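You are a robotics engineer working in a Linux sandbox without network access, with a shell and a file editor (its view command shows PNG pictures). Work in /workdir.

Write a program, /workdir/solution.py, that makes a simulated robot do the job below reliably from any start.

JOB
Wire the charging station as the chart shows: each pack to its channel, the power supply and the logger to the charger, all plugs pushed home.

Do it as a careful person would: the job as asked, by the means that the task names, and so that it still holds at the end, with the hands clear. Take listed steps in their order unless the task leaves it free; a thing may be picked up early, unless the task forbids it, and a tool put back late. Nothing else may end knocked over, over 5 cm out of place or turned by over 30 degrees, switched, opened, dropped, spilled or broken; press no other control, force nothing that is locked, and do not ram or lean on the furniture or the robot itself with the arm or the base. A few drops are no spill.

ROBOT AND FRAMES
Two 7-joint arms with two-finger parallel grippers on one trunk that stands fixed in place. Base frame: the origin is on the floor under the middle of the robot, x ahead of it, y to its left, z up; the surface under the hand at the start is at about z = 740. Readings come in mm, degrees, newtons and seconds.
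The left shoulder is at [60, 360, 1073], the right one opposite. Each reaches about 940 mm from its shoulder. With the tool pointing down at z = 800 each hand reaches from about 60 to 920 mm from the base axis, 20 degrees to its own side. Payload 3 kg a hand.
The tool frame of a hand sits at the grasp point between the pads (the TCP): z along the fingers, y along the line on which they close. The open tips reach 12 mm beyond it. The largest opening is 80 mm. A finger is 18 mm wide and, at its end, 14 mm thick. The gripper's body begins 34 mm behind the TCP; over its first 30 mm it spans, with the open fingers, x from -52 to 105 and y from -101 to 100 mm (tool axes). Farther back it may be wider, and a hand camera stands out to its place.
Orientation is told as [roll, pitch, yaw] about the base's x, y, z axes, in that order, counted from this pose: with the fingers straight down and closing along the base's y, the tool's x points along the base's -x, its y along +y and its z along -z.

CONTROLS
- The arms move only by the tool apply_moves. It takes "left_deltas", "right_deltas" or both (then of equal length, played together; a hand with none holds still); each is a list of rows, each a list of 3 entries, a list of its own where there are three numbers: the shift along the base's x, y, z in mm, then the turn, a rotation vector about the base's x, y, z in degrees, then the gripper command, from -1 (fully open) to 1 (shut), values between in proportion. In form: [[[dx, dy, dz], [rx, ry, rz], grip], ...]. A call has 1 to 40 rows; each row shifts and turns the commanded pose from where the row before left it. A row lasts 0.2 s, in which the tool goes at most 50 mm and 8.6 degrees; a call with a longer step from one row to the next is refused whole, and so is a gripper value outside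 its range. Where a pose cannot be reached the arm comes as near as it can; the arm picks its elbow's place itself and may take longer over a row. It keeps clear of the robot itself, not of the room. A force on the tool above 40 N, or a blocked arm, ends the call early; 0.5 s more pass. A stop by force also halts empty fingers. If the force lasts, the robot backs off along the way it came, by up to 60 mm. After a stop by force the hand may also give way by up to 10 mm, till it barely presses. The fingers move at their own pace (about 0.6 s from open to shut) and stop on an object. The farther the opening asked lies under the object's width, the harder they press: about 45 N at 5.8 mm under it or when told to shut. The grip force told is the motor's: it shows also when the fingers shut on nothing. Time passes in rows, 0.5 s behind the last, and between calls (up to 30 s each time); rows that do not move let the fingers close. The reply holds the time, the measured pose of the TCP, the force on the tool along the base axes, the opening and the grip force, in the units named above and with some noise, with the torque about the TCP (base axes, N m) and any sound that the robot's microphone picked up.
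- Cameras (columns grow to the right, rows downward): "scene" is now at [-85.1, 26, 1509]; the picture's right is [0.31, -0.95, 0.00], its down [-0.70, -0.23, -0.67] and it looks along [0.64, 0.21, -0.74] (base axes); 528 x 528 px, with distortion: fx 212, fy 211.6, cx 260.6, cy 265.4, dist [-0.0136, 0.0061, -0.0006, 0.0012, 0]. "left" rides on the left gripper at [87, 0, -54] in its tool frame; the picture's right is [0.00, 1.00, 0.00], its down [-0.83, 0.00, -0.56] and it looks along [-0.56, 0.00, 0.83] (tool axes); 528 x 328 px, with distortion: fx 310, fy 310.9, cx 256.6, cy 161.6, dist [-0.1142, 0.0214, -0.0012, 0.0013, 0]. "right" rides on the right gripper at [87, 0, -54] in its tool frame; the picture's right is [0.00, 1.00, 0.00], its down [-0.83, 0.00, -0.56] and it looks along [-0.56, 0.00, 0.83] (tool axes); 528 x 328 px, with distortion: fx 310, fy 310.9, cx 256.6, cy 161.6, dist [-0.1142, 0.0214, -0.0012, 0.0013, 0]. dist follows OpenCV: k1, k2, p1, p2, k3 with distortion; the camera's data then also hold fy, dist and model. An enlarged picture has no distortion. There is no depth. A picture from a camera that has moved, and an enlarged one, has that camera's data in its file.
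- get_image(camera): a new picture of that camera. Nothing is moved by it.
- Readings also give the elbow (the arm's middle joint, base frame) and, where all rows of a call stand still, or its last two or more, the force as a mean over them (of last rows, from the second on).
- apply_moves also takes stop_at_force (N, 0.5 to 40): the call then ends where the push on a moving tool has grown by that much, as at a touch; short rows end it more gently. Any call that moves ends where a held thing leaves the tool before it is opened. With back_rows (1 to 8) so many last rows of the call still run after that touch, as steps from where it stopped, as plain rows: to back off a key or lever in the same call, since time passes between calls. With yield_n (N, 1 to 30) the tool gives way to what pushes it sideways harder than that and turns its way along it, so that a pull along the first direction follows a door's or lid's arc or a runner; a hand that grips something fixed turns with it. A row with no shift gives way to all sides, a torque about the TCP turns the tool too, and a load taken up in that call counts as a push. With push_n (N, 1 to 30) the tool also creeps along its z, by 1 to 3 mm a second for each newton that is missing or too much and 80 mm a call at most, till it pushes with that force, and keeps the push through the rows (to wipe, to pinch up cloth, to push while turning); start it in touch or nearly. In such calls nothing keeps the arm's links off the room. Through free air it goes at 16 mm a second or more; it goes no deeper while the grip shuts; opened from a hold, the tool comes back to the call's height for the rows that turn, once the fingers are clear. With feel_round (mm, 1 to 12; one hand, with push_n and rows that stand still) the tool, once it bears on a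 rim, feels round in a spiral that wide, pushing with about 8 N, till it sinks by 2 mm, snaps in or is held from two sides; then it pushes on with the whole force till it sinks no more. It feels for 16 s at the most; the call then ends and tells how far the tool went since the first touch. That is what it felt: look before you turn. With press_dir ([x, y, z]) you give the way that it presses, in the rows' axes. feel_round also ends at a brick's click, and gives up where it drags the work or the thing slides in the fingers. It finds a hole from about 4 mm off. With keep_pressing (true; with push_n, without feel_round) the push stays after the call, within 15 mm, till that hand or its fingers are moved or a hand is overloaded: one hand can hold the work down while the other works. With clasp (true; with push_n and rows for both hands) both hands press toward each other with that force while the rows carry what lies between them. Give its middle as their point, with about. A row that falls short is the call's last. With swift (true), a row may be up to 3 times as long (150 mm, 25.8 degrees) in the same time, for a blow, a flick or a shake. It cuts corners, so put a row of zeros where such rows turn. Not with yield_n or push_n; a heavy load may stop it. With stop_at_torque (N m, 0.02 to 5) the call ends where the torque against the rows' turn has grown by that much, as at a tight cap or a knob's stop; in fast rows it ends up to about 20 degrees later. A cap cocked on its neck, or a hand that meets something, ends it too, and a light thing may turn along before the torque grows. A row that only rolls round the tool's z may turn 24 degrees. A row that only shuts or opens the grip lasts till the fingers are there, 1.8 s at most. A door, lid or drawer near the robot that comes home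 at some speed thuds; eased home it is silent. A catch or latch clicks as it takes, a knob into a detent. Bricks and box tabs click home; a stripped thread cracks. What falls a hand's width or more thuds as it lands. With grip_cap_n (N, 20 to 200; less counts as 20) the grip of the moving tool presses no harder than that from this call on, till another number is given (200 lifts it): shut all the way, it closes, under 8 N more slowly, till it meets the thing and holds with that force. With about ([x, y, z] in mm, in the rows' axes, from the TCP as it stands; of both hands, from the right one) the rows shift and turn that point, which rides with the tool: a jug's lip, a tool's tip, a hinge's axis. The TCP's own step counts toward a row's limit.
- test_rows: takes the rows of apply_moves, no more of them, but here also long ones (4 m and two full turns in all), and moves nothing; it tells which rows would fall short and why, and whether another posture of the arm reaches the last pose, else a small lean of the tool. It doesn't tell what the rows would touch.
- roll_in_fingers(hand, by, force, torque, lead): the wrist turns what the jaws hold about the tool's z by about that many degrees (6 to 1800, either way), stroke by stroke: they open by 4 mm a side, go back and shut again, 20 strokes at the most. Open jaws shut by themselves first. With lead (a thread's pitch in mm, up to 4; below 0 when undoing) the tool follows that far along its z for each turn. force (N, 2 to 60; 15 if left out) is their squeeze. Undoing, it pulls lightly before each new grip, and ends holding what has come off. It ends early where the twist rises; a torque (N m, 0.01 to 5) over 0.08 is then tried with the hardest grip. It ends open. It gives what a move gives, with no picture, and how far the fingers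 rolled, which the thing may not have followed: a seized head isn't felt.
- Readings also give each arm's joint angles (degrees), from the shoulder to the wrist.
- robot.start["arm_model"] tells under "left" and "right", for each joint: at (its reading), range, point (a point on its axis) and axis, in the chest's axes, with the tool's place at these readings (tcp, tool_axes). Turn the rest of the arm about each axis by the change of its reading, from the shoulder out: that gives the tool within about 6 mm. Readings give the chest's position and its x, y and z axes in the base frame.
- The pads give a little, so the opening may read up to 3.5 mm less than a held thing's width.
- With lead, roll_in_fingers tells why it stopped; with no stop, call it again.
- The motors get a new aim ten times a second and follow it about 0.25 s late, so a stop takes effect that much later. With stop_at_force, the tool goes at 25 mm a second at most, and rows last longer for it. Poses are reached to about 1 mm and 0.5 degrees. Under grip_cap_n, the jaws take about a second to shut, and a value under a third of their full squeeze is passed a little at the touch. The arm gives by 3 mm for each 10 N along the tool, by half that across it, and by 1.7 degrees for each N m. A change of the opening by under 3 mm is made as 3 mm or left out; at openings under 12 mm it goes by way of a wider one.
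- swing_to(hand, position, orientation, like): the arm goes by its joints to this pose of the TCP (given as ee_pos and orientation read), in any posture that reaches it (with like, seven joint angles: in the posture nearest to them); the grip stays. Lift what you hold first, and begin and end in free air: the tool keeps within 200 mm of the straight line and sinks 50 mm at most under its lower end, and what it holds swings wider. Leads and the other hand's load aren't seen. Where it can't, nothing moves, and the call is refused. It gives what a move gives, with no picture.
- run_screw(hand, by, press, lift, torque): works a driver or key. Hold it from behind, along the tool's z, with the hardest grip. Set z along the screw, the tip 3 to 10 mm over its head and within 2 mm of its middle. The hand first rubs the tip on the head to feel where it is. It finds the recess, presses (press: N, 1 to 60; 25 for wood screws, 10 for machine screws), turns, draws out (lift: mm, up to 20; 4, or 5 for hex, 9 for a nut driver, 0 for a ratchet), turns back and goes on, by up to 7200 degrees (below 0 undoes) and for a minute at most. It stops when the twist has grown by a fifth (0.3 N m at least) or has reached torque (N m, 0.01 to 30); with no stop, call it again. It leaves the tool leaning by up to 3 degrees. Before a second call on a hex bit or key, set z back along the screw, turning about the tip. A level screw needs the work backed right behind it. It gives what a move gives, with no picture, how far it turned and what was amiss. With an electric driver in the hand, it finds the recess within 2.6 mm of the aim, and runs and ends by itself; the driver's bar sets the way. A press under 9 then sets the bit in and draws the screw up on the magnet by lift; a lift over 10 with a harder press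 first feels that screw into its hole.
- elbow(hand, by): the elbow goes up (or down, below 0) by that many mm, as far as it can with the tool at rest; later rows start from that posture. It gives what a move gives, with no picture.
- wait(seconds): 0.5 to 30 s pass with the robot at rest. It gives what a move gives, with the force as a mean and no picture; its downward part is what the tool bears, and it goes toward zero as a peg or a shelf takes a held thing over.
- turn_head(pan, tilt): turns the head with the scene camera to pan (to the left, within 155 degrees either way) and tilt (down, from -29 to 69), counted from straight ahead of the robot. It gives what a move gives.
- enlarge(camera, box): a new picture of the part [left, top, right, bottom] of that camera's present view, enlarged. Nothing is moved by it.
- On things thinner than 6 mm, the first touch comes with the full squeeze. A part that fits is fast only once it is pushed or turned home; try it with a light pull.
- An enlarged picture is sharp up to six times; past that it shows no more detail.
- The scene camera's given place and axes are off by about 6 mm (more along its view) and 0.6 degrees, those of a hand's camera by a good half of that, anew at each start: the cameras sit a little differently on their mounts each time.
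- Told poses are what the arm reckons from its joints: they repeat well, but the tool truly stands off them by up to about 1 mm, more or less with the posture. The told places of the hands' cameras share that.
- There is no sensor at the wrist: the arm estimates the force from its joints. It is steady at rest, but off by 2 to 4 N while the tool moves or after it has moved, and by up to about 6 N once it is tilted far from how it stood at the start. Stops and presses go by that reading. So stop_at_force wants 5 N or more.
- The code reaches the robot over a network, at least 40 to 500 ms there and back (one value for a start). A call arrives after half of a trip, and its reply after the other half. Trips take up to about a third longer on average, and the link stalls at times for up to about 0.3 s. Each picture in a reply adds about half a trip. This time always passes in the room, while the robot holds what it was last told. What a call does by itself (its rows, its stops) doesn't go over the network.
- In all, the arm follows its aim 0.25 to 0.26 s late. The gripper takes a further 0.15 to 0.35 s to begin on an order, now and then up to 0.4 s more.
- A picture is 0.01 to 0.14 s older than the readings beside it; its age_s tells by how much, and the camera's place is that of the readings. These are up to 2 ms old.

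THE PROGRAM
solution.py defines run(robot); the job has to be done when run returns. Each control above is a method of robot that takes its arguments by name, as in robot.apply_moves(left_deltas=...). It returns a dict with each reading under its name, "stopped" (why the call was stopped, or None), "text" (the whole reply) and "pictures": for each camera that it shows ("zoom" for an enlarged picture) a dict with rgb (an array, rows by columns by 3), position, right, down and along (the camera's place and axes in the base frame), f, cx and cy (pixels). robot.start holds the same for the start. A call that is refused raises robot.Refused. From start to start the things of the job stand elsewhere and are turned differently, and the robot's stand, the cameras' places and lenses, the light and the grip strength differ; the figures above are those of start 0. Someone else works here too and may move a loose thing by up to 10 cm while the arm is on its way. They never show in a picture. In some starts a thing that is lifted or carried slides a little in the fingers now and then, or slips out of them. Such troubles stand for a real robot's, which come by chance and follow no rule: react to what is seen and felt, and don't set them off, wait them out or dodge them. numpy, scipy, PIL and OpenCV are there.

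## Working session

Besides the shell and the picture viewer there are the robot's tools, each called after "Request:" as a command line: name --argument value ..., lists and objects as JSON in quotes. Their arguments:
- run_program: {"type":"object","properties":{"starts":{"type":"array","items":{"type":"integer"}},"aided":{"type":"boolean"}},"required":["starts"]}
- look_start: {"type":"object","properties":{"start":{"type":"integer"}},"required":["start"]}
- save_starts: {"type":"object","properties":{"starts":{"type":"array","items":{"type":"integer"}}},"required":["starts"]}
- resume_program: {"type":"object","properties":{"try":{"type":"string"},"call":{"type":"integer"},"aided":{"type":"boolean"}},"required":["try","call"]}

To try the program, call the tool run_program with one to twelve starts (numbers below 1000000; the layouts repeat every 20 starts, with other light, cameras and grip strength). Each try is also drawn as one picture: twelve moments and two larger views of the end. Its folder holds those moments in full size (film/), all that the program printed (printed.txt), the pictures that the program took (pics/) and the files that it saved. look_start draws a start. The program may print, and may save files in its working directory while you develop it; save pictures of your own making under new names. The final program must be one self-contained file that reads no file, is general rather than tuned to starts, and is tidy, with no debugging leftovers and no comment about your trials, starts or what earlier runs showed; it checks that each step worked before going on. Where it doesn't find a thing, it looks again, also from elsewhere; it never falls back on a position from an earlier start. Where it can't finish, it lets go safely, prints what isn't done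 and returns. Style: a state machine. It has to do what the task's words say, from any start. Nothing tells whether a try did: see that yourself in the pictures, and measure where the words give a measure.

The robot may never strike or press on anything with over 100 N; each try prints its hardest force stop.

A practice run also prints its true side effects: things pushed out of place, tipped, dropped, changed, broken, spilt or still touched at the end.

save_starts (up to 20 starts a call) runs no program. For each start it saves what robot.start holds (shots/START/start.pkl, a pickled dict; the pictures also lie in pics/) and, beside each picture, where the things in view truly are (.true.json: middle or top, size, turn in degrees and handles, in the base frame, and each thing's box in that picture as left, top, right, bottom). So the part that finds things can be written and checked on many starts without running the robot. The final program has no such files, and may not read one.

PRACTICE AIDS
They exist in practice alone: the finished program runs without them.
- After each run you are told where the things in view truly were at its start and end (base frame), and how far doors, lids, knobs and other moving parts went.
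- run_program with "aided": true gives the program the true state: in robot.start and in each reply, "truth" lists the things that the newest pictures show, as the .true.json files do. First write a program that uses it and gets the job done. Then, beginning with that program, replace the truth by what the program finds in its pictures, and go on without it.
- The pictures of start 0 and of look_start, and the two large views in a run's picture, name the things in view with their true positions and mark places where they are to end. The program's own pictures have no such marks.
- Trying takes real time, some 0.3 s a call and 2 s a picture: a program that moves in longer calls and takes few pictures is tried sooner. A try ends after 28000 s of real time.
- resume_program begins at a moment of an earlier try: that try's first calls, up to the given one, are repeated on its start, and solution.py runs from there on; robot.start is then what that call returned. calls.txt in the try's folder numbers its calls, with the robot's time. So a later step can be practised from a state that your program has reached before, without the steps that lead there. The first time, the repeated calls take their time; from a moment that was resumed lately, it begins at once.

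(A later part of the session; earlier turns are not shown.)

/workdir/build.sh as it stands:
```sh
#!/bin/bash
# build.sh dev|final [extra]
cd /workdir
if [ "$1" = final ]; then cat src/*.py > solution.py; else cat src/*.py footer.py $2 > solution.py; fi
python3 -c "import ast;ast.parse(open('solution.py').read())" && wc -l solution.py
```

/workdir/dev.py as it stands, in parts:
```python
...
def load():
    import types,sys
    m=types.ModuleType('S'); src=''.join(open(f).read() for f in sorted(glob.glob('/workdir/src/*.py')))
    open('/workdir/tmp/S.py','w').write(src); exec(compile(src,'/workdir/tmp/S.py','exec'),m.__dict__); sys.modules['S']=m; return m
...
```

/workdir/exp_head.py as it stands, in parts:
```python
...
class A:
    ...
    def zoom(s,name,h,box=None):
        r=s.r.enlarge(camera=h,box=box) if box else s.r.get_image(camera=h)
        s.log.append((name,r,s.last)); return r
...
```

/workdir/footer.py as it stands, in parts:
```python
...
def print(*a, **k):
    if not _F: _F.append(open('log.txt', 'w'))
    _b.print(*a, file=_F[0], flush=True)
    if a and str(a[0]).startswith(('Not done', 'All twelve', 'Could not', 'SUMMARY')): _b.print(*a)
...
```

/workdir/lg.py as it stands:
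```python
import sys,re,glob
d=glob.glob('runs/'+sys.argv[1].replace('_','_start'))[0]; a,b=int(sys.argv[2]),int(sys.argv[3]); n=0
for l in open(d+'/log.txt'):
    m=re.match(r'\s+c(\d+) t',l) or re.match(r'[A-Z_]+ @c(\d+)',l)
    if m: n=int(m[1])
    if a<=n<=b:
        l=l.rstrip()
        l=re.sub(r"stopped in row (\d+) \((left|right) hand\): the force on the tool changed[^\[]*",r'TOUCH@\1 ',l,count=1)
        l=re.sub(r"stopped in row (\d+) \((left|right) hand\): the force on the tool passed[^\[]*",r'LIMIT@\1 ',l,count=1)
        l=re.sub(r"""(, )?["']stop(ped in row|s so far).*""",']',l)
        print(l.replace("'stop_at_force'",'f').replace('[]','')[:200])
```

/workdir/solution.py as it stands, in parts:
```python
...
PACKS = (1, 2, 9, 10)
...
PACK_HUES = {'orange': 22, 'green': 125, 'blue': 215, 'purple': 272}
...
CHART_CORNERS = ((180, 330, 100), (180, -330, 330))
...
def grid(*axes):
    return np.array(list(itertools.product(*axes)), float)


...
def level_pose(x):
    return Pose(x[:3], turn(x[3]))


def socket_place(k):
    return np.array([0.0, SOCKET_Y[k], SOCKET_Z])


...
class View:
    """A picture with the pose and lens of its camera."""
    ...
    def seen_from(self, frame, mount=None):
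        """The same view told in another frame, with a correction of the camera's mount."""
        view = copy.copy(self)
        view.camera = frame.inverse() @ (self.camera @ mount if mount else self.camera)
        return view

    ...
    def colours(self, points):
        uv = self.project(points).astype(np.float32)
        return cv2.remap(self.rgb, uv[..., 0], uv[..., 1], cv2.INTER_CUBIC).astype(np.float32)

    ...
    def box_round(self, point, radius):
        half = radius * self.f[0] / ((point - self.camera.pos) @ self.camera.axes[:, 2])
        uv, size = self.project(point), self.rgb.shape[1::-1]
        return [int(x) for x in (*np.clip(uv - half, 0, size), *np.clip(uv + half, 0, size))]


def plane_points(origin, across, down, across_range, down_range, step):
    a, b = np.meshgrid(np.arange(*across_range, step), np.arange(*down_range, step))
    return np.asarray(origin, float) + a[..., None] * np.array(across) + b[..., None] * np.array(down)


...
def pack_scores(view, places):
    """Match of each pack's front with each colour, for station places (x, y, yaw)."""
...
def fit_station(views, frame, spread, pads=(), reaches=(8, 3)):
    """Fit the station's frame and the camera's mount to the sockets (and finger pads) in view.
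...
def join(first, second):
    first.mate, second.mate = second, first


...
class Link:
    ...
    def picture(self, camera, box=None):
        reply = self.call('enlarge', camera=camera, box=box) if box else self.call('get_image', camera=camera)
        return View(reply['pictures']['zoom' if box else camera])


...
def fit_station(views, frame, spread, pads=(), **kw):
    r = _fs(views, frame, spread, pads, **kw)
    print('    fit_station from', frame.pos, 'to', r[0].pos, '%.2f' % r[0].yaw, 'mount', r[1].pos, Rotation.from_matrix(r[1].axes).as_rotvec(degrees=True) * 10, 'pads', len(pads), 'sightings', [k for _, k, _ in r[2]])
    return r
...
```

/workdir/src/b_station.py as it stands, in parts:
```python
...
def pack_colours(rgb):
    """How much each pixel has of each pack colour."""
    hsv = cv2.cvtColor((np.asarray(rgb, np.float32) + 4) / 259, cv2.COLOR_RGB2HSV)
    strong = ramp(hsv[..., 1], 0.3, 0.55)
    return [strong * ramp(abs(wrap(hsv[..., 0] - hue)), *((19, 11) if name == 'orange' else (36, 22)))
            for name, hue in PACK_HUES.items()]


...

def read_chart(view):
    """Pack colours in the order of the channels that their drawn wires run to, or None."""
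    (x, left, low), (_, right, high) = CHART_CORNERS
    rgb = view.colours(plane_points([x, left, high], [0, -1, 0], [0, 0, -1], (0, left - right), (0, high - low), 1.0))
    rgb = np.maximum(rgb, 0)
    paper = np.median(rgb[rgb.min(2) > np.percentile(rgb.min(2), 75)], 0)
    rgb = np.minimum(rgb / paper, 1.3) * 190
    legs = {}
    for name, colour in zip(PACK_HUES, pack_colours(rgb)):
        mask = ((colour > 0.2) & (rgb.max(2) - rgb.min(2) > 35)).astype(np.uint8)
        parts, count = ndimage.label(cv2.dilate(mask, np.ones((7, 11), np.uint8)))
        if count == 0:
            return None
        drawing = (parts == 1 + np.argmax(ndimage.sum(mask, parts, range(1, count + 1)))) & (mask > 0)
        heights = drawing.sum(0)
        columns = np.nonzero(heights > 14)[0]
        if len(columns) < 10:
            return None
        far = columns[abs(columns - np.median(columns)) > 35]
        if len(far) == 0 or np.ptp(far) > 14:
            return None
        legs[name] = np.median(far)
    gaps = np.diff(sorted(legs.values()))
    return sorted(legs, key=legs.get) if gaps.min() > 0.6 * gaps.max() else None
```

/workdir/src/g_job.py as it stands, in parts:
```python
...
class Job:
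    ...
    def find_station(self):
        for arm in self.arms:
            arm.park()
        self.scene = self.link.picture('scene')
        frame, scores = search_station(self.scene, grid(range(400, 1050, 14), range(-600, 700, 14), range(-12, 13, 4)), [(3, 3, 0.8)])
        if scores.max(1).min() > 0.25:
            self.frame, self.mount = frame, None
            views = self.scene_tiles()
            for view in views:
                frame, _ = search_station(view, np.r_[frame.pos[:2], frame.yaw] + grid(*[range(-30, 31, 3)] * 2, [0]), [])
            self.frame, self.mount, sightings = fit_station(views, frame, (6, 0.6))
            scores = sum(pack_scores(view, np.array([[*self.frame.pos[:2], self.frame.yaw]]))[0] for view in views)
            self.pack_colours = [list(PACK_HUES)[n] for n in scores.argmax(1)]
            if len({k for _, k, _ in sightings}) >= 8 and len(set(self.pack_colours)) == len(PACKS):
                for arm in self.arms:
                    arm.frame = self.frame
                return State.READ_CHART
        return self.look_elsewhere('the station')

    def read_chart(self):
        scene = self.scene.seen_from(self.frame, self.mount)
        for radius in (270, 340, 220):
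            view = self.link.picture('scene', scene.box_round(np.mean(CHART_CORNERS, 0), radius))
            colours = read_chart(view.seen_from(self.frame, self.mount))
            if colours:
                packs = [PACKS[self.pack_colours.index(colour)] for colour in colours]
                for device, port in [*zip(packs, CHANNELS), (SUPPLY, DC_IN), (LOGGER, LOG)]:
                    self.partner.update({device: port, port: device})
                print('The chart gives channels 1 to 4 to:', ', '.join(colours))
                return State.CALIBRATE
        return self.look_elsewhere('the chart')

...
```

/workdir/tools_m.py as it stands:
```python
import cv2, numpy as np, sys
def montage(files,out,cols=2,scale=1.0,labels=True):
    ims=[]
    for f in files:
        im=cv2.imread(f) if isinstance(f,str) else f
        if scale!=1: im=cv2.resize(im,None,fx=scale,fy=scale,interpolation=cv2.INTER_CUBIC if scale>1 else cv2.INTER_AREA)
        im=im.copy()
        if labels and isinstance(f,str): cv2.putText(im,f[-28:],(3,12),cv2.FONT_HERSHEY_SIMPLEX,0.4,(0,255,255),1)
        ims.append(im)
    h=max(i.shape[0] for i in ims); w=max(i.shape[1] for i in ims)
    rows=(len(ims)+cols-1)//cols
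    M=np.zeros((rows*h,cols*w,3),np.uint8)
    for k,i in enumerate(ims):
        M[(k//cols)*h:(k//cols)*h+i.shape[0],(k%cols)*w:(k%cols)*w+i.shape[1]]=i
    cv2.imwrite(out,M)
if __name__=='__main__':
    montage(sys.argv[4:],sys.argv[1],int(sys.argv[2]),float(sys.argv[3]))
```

```bash
cd /workdir; python3 show.py 017_67; grep -n "=" runs/017_start67/log.txt | grep "0a:" | cut -c1-250 | head -5; python3 ends.py 017 61 62 63 64 65 67 68 70 71 72 73
```

```text
c46 0b y PLUG_IN>4 l 0.6 |ok
c62 0a y PLUG_IN>2 l 2.9 SLIDE |ok
c81 1a y PLUG_IN>1 l 0.0 |ok
c97 5a b PLUG_IN>0 l 3.0 ENTRY |ok
c117 5b b PLUG_IN>3 l 0.3 |ok
c134 1b y PLUG_IN>5 l 4.0 ENTRY |TAKE: something is in the way of the yellow plug
c147 4b w PLUG_IN>8 l 0.8 (pitch -6 z 10) |ok
c163 4a w PLUG_IN>11 r 0.0 |ok
c179 3a y PLUG_IN>6 l 2.8 ENTRY |ok
c199 3b y PULL>9 r 9.4
c212 3b y PLUG_IN>9 r 0.0 |ok
c228 2b y PLUG_IN>7 r 2.8 |feel |ok
c245 2a y PLUG_IN>10 r 7.4 SLIDE ENTRY |ok
c267 1b y PLUG_IN>5 l 10.2 SLIDE ENTRY |TAKE: something is in the way of the yellow plug
c280 1b y PULL>5 l 14.6 ENTRY
c296 1b y PLUG_IN>5 l 4.7 ENTRY (pitch 2 z 10) |ok
c344 - y SECURE>7 r 0 |APPROACH: the right hand did not get there
c402 - b SECURE>0 l 0 |All twelve plugs are home.
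```

View /workdir/tmp/m.png

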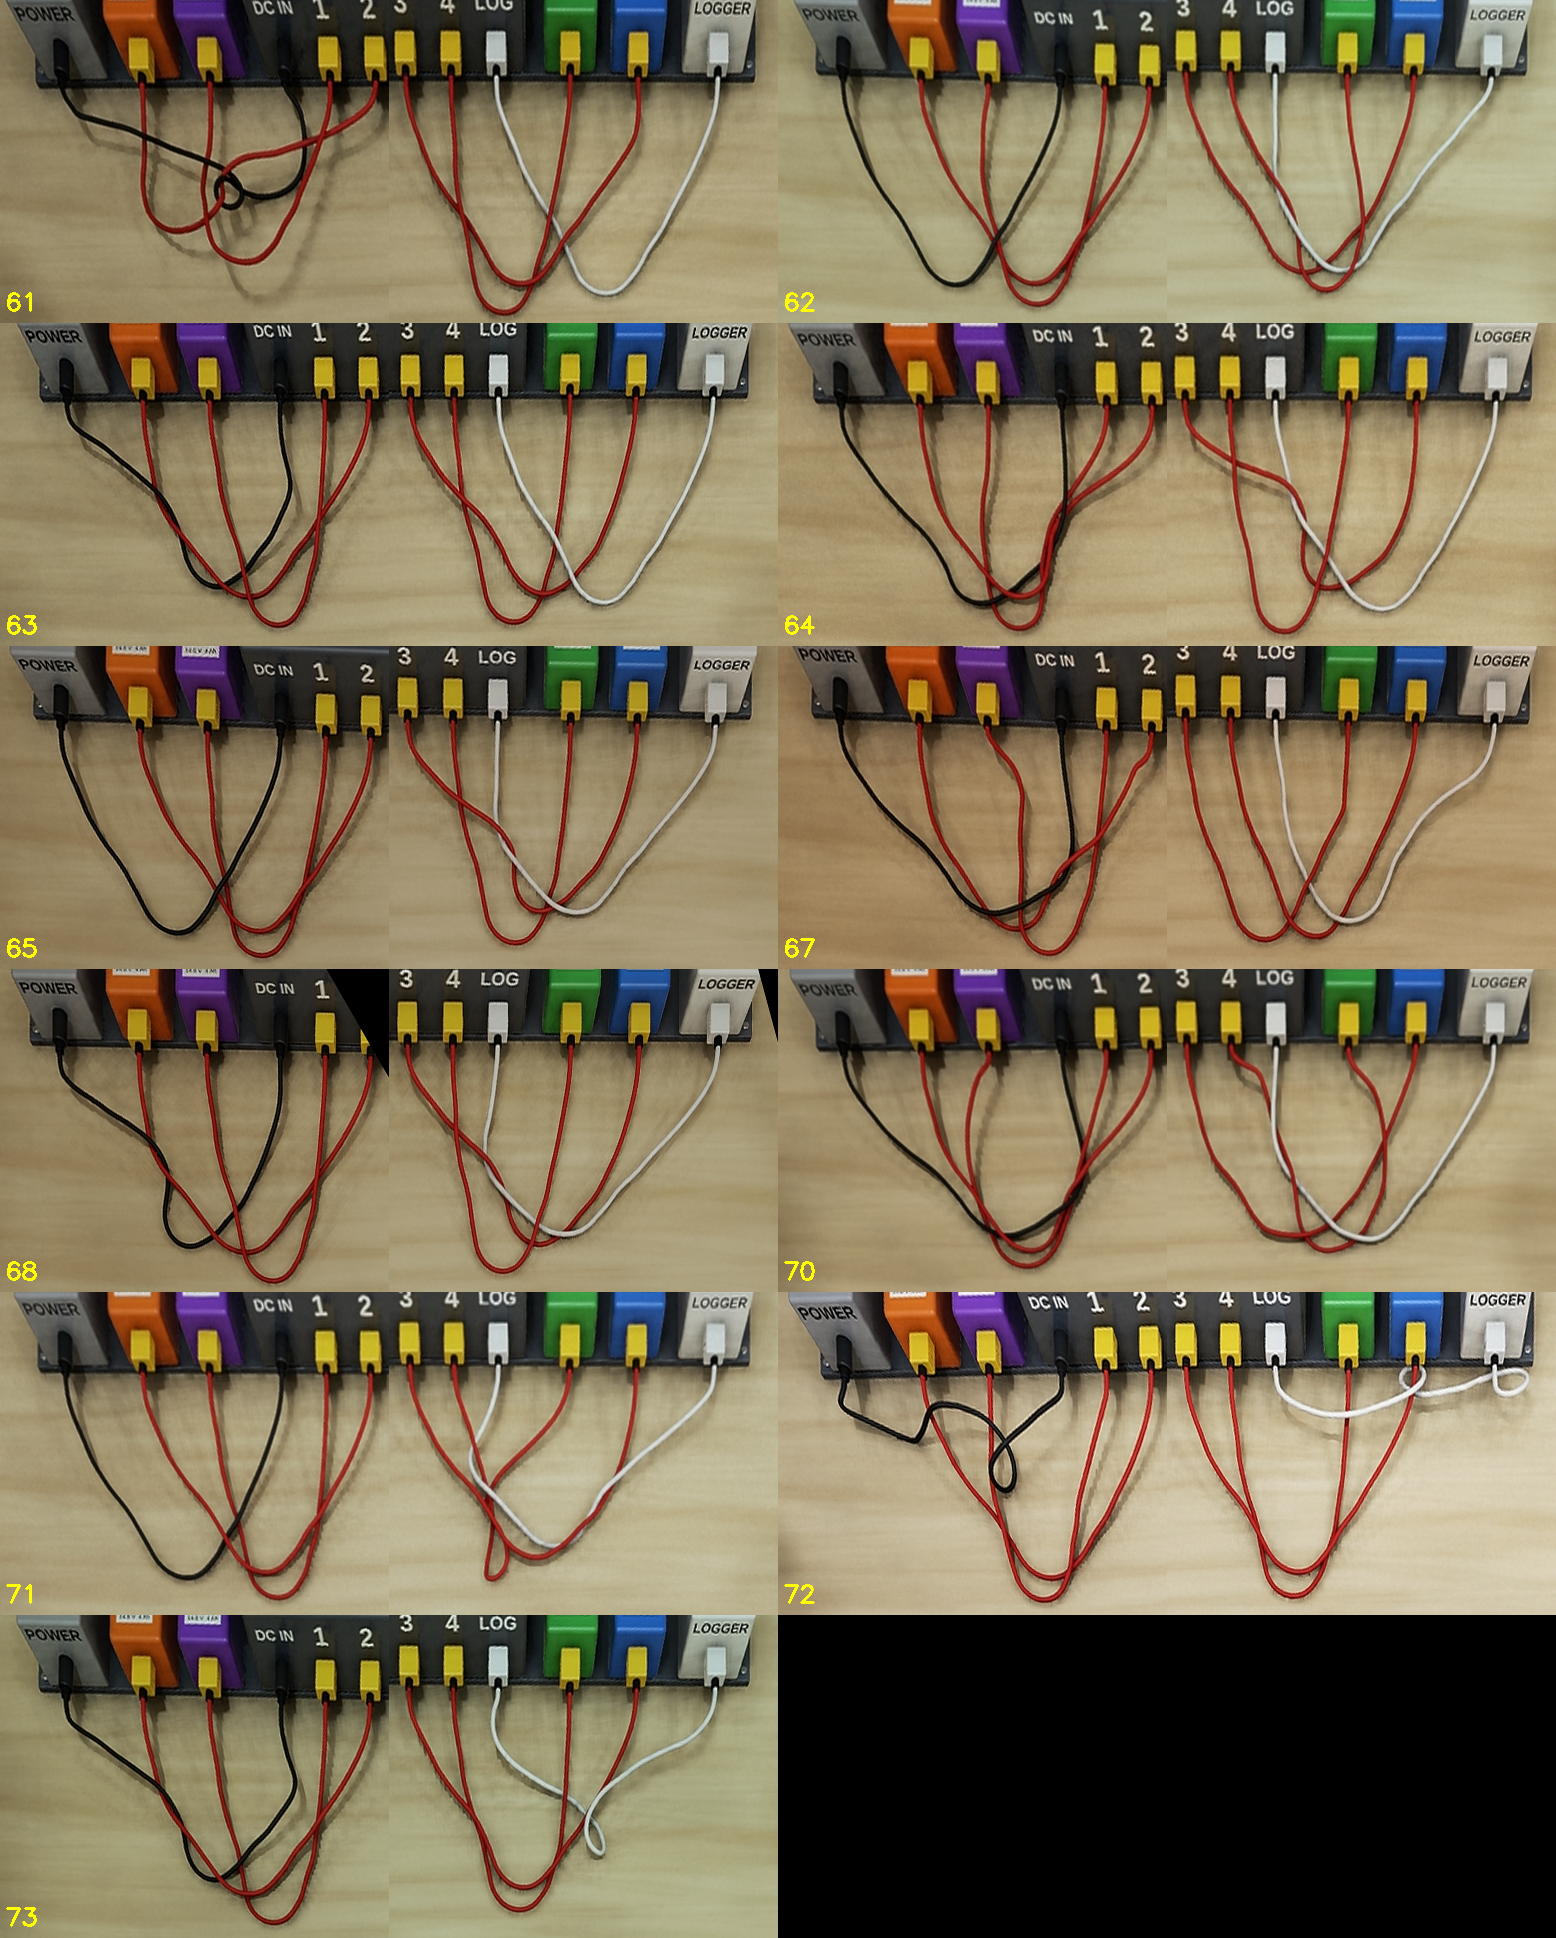

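```bash
cd /workdir; grep -h "chart gives" runs/01[467]_*/log.txt | sort | uniq -c; grep -l "green, blue" runs/*/log.txt; head -12 runs/017_start67/log.txt | cut -c1-200; ls runs/017_start67/pics | head -20; python3 - <<'E'
import glob
from tools_m import montage
p=sorted(glob.glob('runs/017_start67/pics/*zoom.png'))
print(p[:5])
montage(p[2:3],'tmp/m.png',1,1.6,False)
E
```

```text
     28 The chart gives channels 1 to 4 to: purple, orange, blue, green
FIND_STATION @c0
   c1 t2.4 l n8 [ 460.   570.3 1029.7] y0 p-0.0 w 80.0 F [1.3, -1.6, -3.0]   
   c2 t5.6 r n11 [ 439.7 -420.4 1029.4] y-0 p-0.1 w 80.0 F [0.7, -0.5, 0.2]   
    fit_station from [713. 122. 740.] to [697.2 114.5 740.4] -0.56 mount [0.  1.1 1.3] [-6.4  3.4 -2.5] pads 0 sightings [0, 1, 2, 3, 4, 5, 4, 5, 6, 7, 8, 9, 10, 11]
FIND_STATION @c6
    fit_station from [710. 122. 740.] to [696.1 115.7 740.3] -0.48 mount [0.  0.9 0.9] [-6.7  2.9 -2.9] pads 0 sightings [0, 1, 2, 3, 4, 5, 3, 4, 5, 6, 7, 8, 9, 10, 11]
READ_CHART @c9
The chart gives channels 1 to 4 to: purple, orange, blue, green
CALIBRATE @c10
   c11 t15.8 l n8 [-200.8  229.5   75.4] y0 p0.2 w 80.0 F [0.8, 1.2, -1.4]   
   c12 t17.3 l n2 [-200.7  229.8   75.6] y0 p0.1 w 80.0 F [0.8, 1.5, -1.3]   
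   c14 t19.9 l n2 [-199.7  229.9   75.1] y-0 p-0.1 w 30.4 F [1.5, -0.2, -1.8]   
000_left.json
000_left.png
000_right.json
000_right.png
000_scene.json
000_scene.png
004_scene.json
004_scene.png
005_zoom.json
005_zoom.png
006_zoom.json
006_zoom.png
008_scene.json
008_scene.png
009_zoom.json
009_zoom.png
010_zoom.json
010_zoom.png
011_zoom.json
011_zoom.png
['runs/017_start67/pics/005_zoom.png', 'runs/017_start67/pics/006_zoom.png', 'runs/017_start67/pics/009_zoom.png', 'runs/017_start67/pics/010_zoom.png', 'runs/017_start67/pics/011_zoom.png']
```

View /workdir/tmp/m.png

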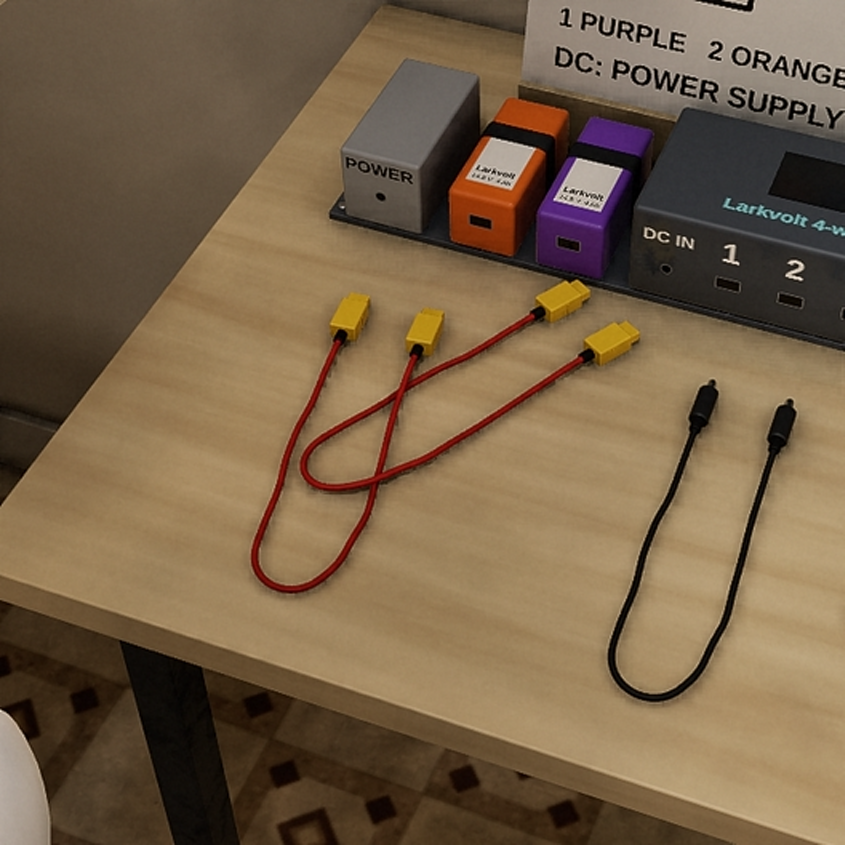

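```bash
cd /workdir; cat > t17.py <<'E'
import sys,glob,cv2,numpy as np,json,re
src=open('solution.py').read().split('# ======================= development')[0]
exec(src)
np.set_printoptions(precision=2,suppress=True,linewidth=160)
def V(f):
    p=json.load(open(f[:-4]+'.json')); p['rgb']=cv2.imread(f)[:,:,::-1].copy(); return View(p)
d='runs/017_start67/pics/'
for a,b,fr in (('005','006',(713,122)),('009','010',(710,122))):
    views=[V(d+a+'_zoom.png'),V(d+b+'_zoom.png')]
    frame,mount,s=fit_station(views,level_pose([*fr,740,0]),(6,0.6))
    print(frame.pos,frame.yaw,mount.pos,Rotation.from_matrix(mount.axes).as_rotvec(degrees=True))
    for v in views: print(pack_scores(v,np.array([[*frame.pos[:2],frame.yaw]]))[0])
ims=[]
for v in views:
    pts=plane_points([0,340,70],[0,-1,0],[0,0,-1],(0,680),(0,80),0.5)
    ims+= [v.seen_from(frame).colours(pts), v.seen_from(frame,mount).colours(pts)]
cv2.imwrite('tmp/m.png',np.vstack(ims)[:,:,::-1])
E
python3 t17.py
```

```text
[697.24 114.54 740.41] -0.5635498788723579 [0.   1.07 1.31] [-0.64  0.34 -0.25]
[[ 0.14  0.    0.    0.  ]
 [-0.06  0.    0.    0.17]
 [ 0.    0.    0.    0.  ]
 [ 0.    0.    0.    0.  ]]
[[ 0.    0.    0.    0.  ]
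 [ 0.    0.    0.    0.  ]
 [ 0.01 -0.06  0.    0.  ]
 [-0.03  0.   -0.17  0.  ]]
[696.13 115.67 740.31] -0.4764597076709485 [-0.    0.87  0.87] [-0.67  0.29 -0.29]
[[0.11 0.   0.   0.  ]
 [0.03 0.   0.   0.1 ]
 [0.   0.   0.   0.  ]
 [0.   0.   0.   0.  ]]
[[ 0.    0.    0.    0.  ]
 [ 0.    0.    0.    0.  ]
 [-0.04 -0.06  0.    0.  ]
 [-0.03  0.   -0.16  0.  ]][ WARN:0@1.083] global loadsave.cpp:1063 imwrite_ Unsupported depth image for selected encoder is fallbacked to CV_8U.
```

View /workdir/tmp/m.png

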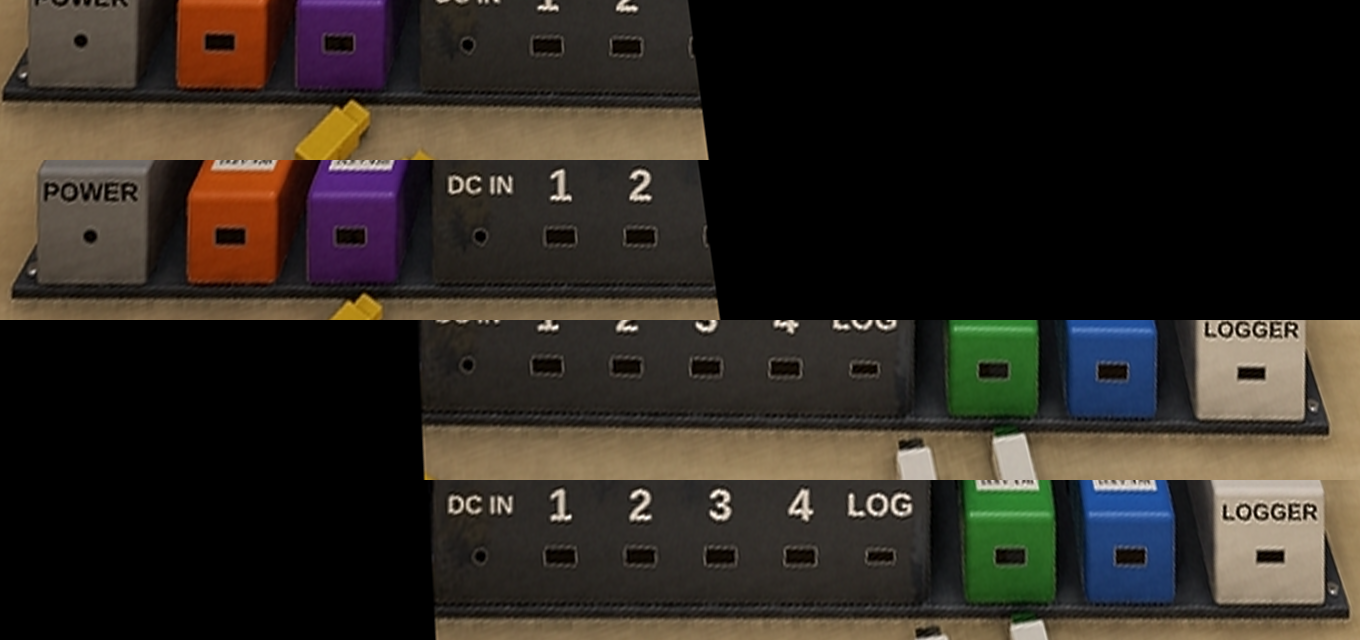

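```bash
cd /workdir; python3 - <<'E'
p='src/g_job.py'; s=open(p).read()
def rep(a,b,n=1):
    global s
    assert s.count(a)==n,(a,s.count(a)); s=s.replace(a,b)
rep("""            scores = sum(pack_scores(view, np.array([[*self.frame.pos[:2], self.frame.yaw]]))[0] for view in views)
            self.pack_colours = [list(PACK_HUES)[n] for n in scores.argmax(1)]
            if len({k for _, k, _ in sightings}) >= 8 and len(set(self.pack_colours)) == len(PACKS):
""","""            self.pack_colours = read_packs([view.seen_from(self.frame, self.mount) for view in views])
            if len({k for _, k, _ in sightings}) >= 8 and self.pack_colours:
""")
rep("""        for radius in (270, 340, 220):
            view = self.link.picture('scene', scene.box_round(np.mean(CHART_CORNERS, 0), radius))
            colours = read_chart(view.seen_from(self.frame, self.mount))
            if colours:
""","""        readings = []
        for radius in (270, 310, 240, 350):
            view = self.link.picture('scene', scene.box_round(np.mean(CHART_CORNERS, 0), radius))
            colours = read_chart(view.seen_from(self.frame, self.mount))
            readings.append(colours)
            if colours and readings.count(colours) == 2:
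""")
rep("""    def read_chart(self):
""","""    def read_chart(self):
        \"\"\"Take the wiring from the chart, once two pictures of it agree.\"\"\"
""")
open(p,'w').write(s)
p='src/b_station.py'; s=open(p).read()
rep('''def read_chart(view):''','''def read_packs(views):
    """The colour of each pack, or None unless all four are clear and different."""
    fronts = np.array([socket_place(k) + grid([0], range(-12, 13, 4), (-16, -12, 10, 14)) for k in PACKS])
    shares = np.max([np.mean(pack_colours(view.colours(fronts)), -1) for view in views], 0)
    colours = [list(PACK_HUES)[n] for n in shares.argmax(0)]
    return colours if shares.max(0).min() > 0.5 and len(set(colours)) == len(PACKS) else None


def read_chart(view):''')
open(p,'w').write(s)
E
./build.sh dev; cat > t18.py <<'E'
import sys,glob,cv2,numpy as np,json,re
src=open('solution.py').read().split('# ======================= development')[0]
exec(src)
np.set_printoptions(precision=2,suppress=True,linewidth=160)
def V(f):
    p=json.load(open(f[:-4]+'.json')); p['rgb']=cv2.imread(f)[:,:,::-1].copy(); return View(p)
for d in sorted(glob.glob('runs/01[3467]_*')):
    m=re.search(r'fit_station from \[ *([\d.]+) +([\d.]+)',open(d+'/log.txt').read())
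    if not m: continue
    fs=sorted(glob.glob(d+'/pics/*zoom.png'))[:3]
    views=[V(f) for f in fs[:2]]
    frame,mount,s=fit_station(views,level_pose([float(m[1]),float(m[2]),740,0]),(6,0.6))
    vs=[v.seen_from(frame,mount) for v in views]
    fronts = np.array([socket_place(k) + grid([0], range(-12, 13, 4), (-16, -12, 10, 14)) for k in PACKS])
    shares = np.max([np.mean(pack_colours(view.colours(fronts)), -1) for view in vs], 0)
    print(d[5:],len({k for _,k,_ in s}),''.join(c[0] for c in read_packs(vs) or ['-']),shares.max(0),np.sort(shares,0)[-2].max().round(2))
E
python3 t18.py; python3 show.py 017_66 | cut -c1-150
```

```text
2014 solution.py
013_start40 12 opgb [1. 1. 1. 1.] 0.0
013_start41 12 opgb [1. 1. 1. 1.] 0.0
013_start42 12 opgb [1. 1. 1. 1.] 0.0
013_start43 12 opgb [1. 1. 1. 1.] 0.0
013_start44 12 opgb [1. 1. 1. 1.] 0.0
013_start46 12 opgb [1. 1. 1. 1.] 0.0
013_start47 12 opgb [1. 1. 1. 1.] 0.0
013_start50 12 opgb [1. 1. 1. 1.] 0.0
014_start40 12 opgb [1. 1. 1. 1.] 0.0
014_start41 12 opgb [1. 1. 1. 1.] 0.0
014_start44 12 opgb [1. 1. 1. 1.] 0.0
014_start48 12 opgb [1. 1. 1. 1.] 0.0
014_start49 12 opgb [1. 1. 1. 1.] 0.0
014_start51 12 opgb [1. 1. 1. 1.] 0.0
014_start52 12 opgb [1. 1. 1. 1.] 0.0
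014_start53 12 opgb [1. 1. 1. 1.] 0.0
016_start54 12 opgb [1. 1. 1. 1.] 0.0
016_start55 12 opgb [1. 1. 1. 1.] 0.0
016_start56 12 opgb [1. 1. 1. 1.] 0.0
016_start57 12 opgb [1. 1. 1. 1.] 0.0
016_start58 12 opgb [1. 1. 1. 1.] 0.0
016_start59 12 opgb [1. 1. 1. 1.] 0.0
016_start60 12 opgb [1. 1. 1. 1.] 0.0
016_start69 12 opgb [1. 1. 1. 1.] 0.0
017_start61 12 opgb [1. 1. 1. 1.] 0.0
017_start62 12 opgb [1. 1. 1. 1.] 0.0
017_start63 12 opgb [1. 1. 1. 1.] 0.0
017_start64 12 opgb [1. 1. 1. 1.] 0.0
017_start65 12 opgb [1. 1. 1. 1.] 0.0
017_start66 12 opgb [1. 1. 1. 1.] 0.0
017_start67 12 opgb [1. 1. 1. 1.] 0.0
017_start68 12 opgb [1. 1. 1. 1.] 0.0
017_start70 12 opgb [1. 1. 1. 1.] 0.0
017_start71 12 opgb [1. 1. 1. 1.] 0.0
017_start72 12 opgb [1. 1. 1. 1.] 0.0
017_start73 12 opgb [1. 1. 1. 1.] 0.0
c42 0b y PLUG_IN>7 l 0.3 |feel |ok
c59 0a y PLUG_IN>9 r 2.5 SLIDE |ok
c78 1b y PLUG_IN>5 l 0.0 |ok
c94 1a y PLUG_IN>1 l 0.0 |laydown
c109 1a y PLUG_IN>1 l 1.0 |ok
c125 5a b PLUG_IN>3 l 3.1 SLIDE |ok
c144 5b b PLUG_IN>0 l 0.0 SLIDE (pitch 12 z 14) |TAKE: the fingers did not get a clean hold of the black lead
c155 5b b PLUG_IN>0 l 2.0 SLIDE |ok
c174 2a y PLUG_IN>2 l 0.6 |ok
c190 2b y PLUG_IN>4 l 5.6 SLIDE ENTRY |ok
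c212 3a y PULL>10 l 8.1
c225 3a y PLUG_IN>10 r 0.0 |ok
c241 3b y PLUG_IN>6 l 1.9 ENTRY (pitch -2 z 10) |feel |ok
c262 4b w PLUG_IN>11 r 6.9 SLIDE ENTRY |POP@c274 |POP@c275 |ok
c284 0a y PRESS>9 l 0.0 |PRESS: a yellow plug has come out
c293 3b y PRESS>6 l 0.0 |PRESS: a yellow plug has come out
c302 0b y PRESS>7 l 0.0 |PRESS: a yellow plug has come out
c311 4a w PLUG_IN>8 l 0.0 |APPROACH: the left hand did not get there
c318 4a w PLUG_IN>8 l 2.2 |APPROACH: the left hand did not get there
c325 4a w PLUG_IN>8 l 4.8 |APPROACH: the left hand did not get there
c332 3b y PLUG_IN>6 l 4.5 |APPROACH: the yellow plug is not where it was
c340 4a w PLUG_IN>8 l 6.5 (pitch -4 z 10) |TAKE: something is in the way of the white plug
c349 3b y PLUG_IN>6 l 6.8 (pitch -8 z 21) |TAKE: the fingers did not get a clean hold of the yellow lead
c360 4a w SHIFT>8 l 7.3 (pitch -6 z 10) |TAKE: something is in the way of the white plug
c369 3b y PLUG_IN>6 l 9.0 |APPROACH: the yellow plug is not where it was
c377 4a w PLUG_IN>8 l 7.5 |APPROACH: the left hand did not get there
c384 4a w PULL>8 l 8.2
c396 4a w PLUG_IN>8 l 5.0 |ok
c412 3b y PLUG_IN>6 l 7.1 (pitch -4 z 10) |ok
c428 0a y PULL>9 r 9.0
c441 0a y PULL>9 r 9.2
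c454 0b y PULL>7 l 16.2 ENTRY |APPROACH: the cord of the yellow plug is not where it was
c460 0a y PULL>9 r 11.6
c473 0b y PULL>7 l 18.3 ENTRY |PINCH: the fingers did not get a clean hold of the yellow lead
c486 0b y PULL>7 r 21.3
c499 0b y PLUG_IN>7 l 5.3 ENTRY (pitch 2 z 10) |TAKE: something is in the way of the yellow plug
c512 0a y PULL>9 l 14.5
c525 0b y PLUG_IN>7 l 9.2 SLIDE ENTRY |APPROACH: the yellow plug is not where it was
c533 0b y PLUG_IN>7 l 11.0 SLIDE ENTRY |TAKE: something is in the way of the yellow plug |POP@c543
c546 3a y PRESS>10 l 0.0 |PRESS: the left hand did not get there |POP@c553
c559 3a y PRESS>10 l 7.0 |PRESS: a yellow plug has come out
c568 4a w PRESS>8 l 0.0 |laydown
c583 4a w PLUG_IN>8 l 1.5 (pitch 24 z 12) |ok
c599 3a y PULL>10 r 9.8 |POP@c609
c612 4b w PRESS>11 l 0.0 |PRESS: a white plug has come out
c621 4b w PLUG_IN>11 r 0.0 (pitch -2 z 10) |ok
c637 3a y PULL>10 r 13.4 |POP@c647
c650 4b w PRESS>11 l 0.0 |PRESS: a white plug has come out
c659 4b w PLUG_IN>11 r 0.0 (pitch -2 z 10) |ok
c675 3a y PULL>10 r 13.8 |POP@c685
c688 (unseen 0a) 4b w PRESS>11 l 0.0 |PRESS: a white plug has come out
c697 (unseen 0a) 4b w PLUG_IN>11 r 0.0 |ok
c713 3a y PLUG_IN>10 r 6.6 |ok
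c730 0a y PULL>7 r 17.9
c743 0a y PLUG_IN>7 l 10.2 SLIDE ENTRY |APPROACH: the yellow plug is not where it was
c751 0a y PLUG_IN>7 l 12.4 ENTRY (pitch -4 z 10) |TAKE: something is in the way of the yellow plug
c764 0a y PLUG_IN>7 l 13.0 SLIDE ENTRY (pitch -9 z 12) |POP@c770 |TAKE: something is in the way of the yellow plug
c777 4a w PRESS>8 l 0.0 |PRESS: a white plug has come out
c786 4a w PULL>8 r 16.8
c798 4a w PULL>8 r 17.2
c810 (unseen 0a) 4a w PLUG_IN>8 l 8.3 SLIDE ENTRY |APPROACH: the left hand did not get there
c817 (unseen 0a) 4a w PLUG_IN>8 l 10.6 SLIDE ENTRY |APPROACH: the left hand did not get there
c824 (unseen 0a) 0b y PLUG_IN>9 r 6.0 SLIDE |feel |ok
c844 4a w PULL>8 l 17.8
c857 (unseen 4a) 0a y PLUG_IN>7 l 10.0 SLIDE ENTRY |APPROACH: the left hand did not get there
c864 (unseen 4a) 0a y PLUG_IN>7 l 12.1 SLIDE ENTRY |APPROACH: the left hand did not get there
c871 (unseen 4a) 4a w PULL>8 l 14.6
c884 0a y PLUG_IN>7 l 13.9 SLIDE ENTRY |ok
```

```bash
cd /workdir; python3 lg.py 017_66 262 277 | grep -v "0a:"; python3 lg.py 017_66 311 316 | grep -v "0a:"; python3 lg.py 017_66 810 813 | grep -v "0a:"; python3 lg.py 017_66 857 860 | grep -v "0a:";  python3 lg.py 017_67 343 347; python3 show.py 017_66 42 241 262 284 311 428 533 599
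```

```text
CHOOSE @c262
    rank 4b>11:25.0 4a>8:30.6
    -> 4b white PLUG_IN goal 11 right cost 6.9 [-113.   -58.2   14.9] yaw -11 tilt 15 open 32  SLIDE ENTRY [  8.  -21.9   0. ]
APPROACH @c262
   c263 t506.8 r n13 [-113.4  -58.1   86.2] y31 p-8.0 w 32.0 F [0.4, 0.1, 0.4]
   c265 t509.9 r n8 [-112.7  -58.7   75.5] y-11 p-15.2 w 32.0 F [-0.6, 0.8, 0.5]
    near white [-106.3  -62.3    6. ] -22 shift [-0.8 -1.5] -3 q 1
TAKE @c266
   c267 t512.2 r n2 [-112.8  -58.8   75.4] y-11 p-15.1 w 0.0 F [-0.6, 0.8, 0.5]
   c268 t517.0 r n21 [-113.5  -59.2   27.8] y-14 p-15.2 w 0.0 F [1.0, -2.4, 0.7] {f: 8}
   c269 t518.4 r n2 [-113.5  -59.4   27.7] y-14 p-15.2 w 32.0 F [1.1, -2.7, 0.7]
   c270 t520.5 r n8 [-113.5  -59.    15.7] y-14 p-15.2 w 32.0 F [1.2, -1.6, 2.1] {f: 8}
   c271 t521.9 r n2 [-113.9  -58.6   14.7] y-14 p-14.9 w 16.2 F [0.4, -1.5, 0.5]
   c272 t523.1 r n3 [-113.8  -58.8   18.2] y-14 p-14.9 w 16.2 F [0.3, -1.7, -1.5]
   c273 t528.3 r n23 [-142.9  -48.7   18.2] y-14 p-14.9 w 16.2 F [4.6, -0.7, 0.5] {f: 6}
GAUGE @c273
   c274 t530.7 r n9 [-143.5  -47.6  144.4] y-14 p-14.9 w 16.2 F [2.4, -1.1, -3.4]   ['heard: pop']
   c275 t534.3 r n15 [-140.  -291.    61.9] y-0 p-0.0 w 16.0 F [0.1, 0.4, -0.4]   ['heard: pop, pop']
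    gauge white exp [  5.2   0.  -11.5] 15.0 got [  6.9   0.1 -10.9] 15.2 q 56.3
INSERT @c276
   c277 t537.5 r n11 [ -31.8 -294.5   40.2] y-0 p-15.2 w 16.0 F [0.1, -0.3, -0.7]
CHOOSE @c311
    rank 4a>8:35.7 3b>6:37.3 0b>7:50.8 0a>9:52.2
    -> 4a white PLUG_IN goal 8 left cost 0.0 [-105.3  -47.1   14.9] yaw 51 tilt 15 open 29
APPROACH @c311
   c312 t609.6 l n14 [-105.2  -47.    86.5] y9 p-8.2 w 29.0 F [-0.2, -0.4, 1.2]
   c314 t611.6 l n8 [-104.5  -45.9   78.9] y39 p-13.1 w 29.0 F [-1.0, 0.8, -0.3]   ['left hand out of reach, approached as far as the arm can: row 6 (row 6: joint 2, 7 at its end (1 is at the shoulder
APPROACH: the left hand did not get there
RECOVER @c314
   c315 t613.2 l n5 [-104.6  -46.4  145.4] y39 p-13.1 w 29.0 F [0.5, 1.5, -1.4]
   c316 t617.4 l n14 [-189.6  445.   289.7] y0 p-0.1 w 29.0 F [0.3, 0.1, 0.2]
SURVEY @c316
CHOOSE @c810
    rank 0a>7:33.4 0b>9:33.4 4a>8:34.3
    -> 4a white PLUG_IN goal 8 left cost 8.3 [-105.3  -74.7   18.2] yaw 49 tilt 15 open 29  SLIDE ENTRY [-15.1  13.1   0. ]
APPROACH @c810
   c811 t1718.3 l n14 [-105.5  -74.1   85.1] y7 p-7.9 w 29.0 F [1.9, 2.4, 0.2]
   c813 t1720.3 l n8 [-103.   -74.    78.8] y38 p-13.2 w 29.0 F [2.0, 0.2, -1.1]   ['left hand out of reach, approached as far as the arm can: row 6 (row 6: joint 2, 7 at its end (1 is at the shoulder
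APPROACH: the left hand did not get there
RECOVER @c813
CHOOSE @c857
    rank 4a>8:30.1 0a>7:30.2
    -> 0a yellow PLUG_IN goal 7 left cost 10.0 [-103.6  -83.8   14.9] yaw 63 tilt 15 open 37  SLIDE ENTRY [-19.6  10.    0. ]
APPROACH @c857
   c858 t1827.5 l n14 [-104.4  -84.9   85.5] y21 p-8.0 w 37.3 F [0.8, 0.4, 2.1]
   c860 t1829.3 l n8 [-102.7  -84.4   81.4] y38 p-10.9 w 37.3 F [2.6, -1.5, 1.0]   ['left hand out of reach, approached as far as the arm can: row 4 (row 4: joint 2, 7 at its end (1 is at the shoulder
APPROACH: the left hand did not get there
RECOVER @c860
   c343 t797.0 r n2 [-18.2 -99.3  39.2] y0 p-14.9 w 25.4 F [-0.9, -0.6, -0.3]
   c344 t798.5 r n3 [-22.8 -99.8  74.8] y0 p-14.9 w 25.4 F [-0.6, -1.8, -0.2]
CHOOSE @c344
    -> - yellow SECURE goal 7 right cost 0
APPROACH @c344
   c345 t800.2 r n3 [-21.4 -80.3  76.3] y0 p-15.0 w 25.4 F [-0.4, -0.9, 0.5]   ['right hand out of reach, approached as far as the arm can: row 2 (row 2: joint 1, 2 at its end (1 is at the shoulder); 
APPROACH: the right hand did not get there
RECOVER @c345
   c346 t802.2 r n5 [-21.8 -80.3 145.6] y0 p-15.1 w 25.4 F [0.5, -1.0, -0.2]
   c347 t805.9 r n14 [-260.4 -543.5  290.1] y0 p0.2 w 25.4 F [0.6, -0.8, -0.9]
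SURVEY @c347
```

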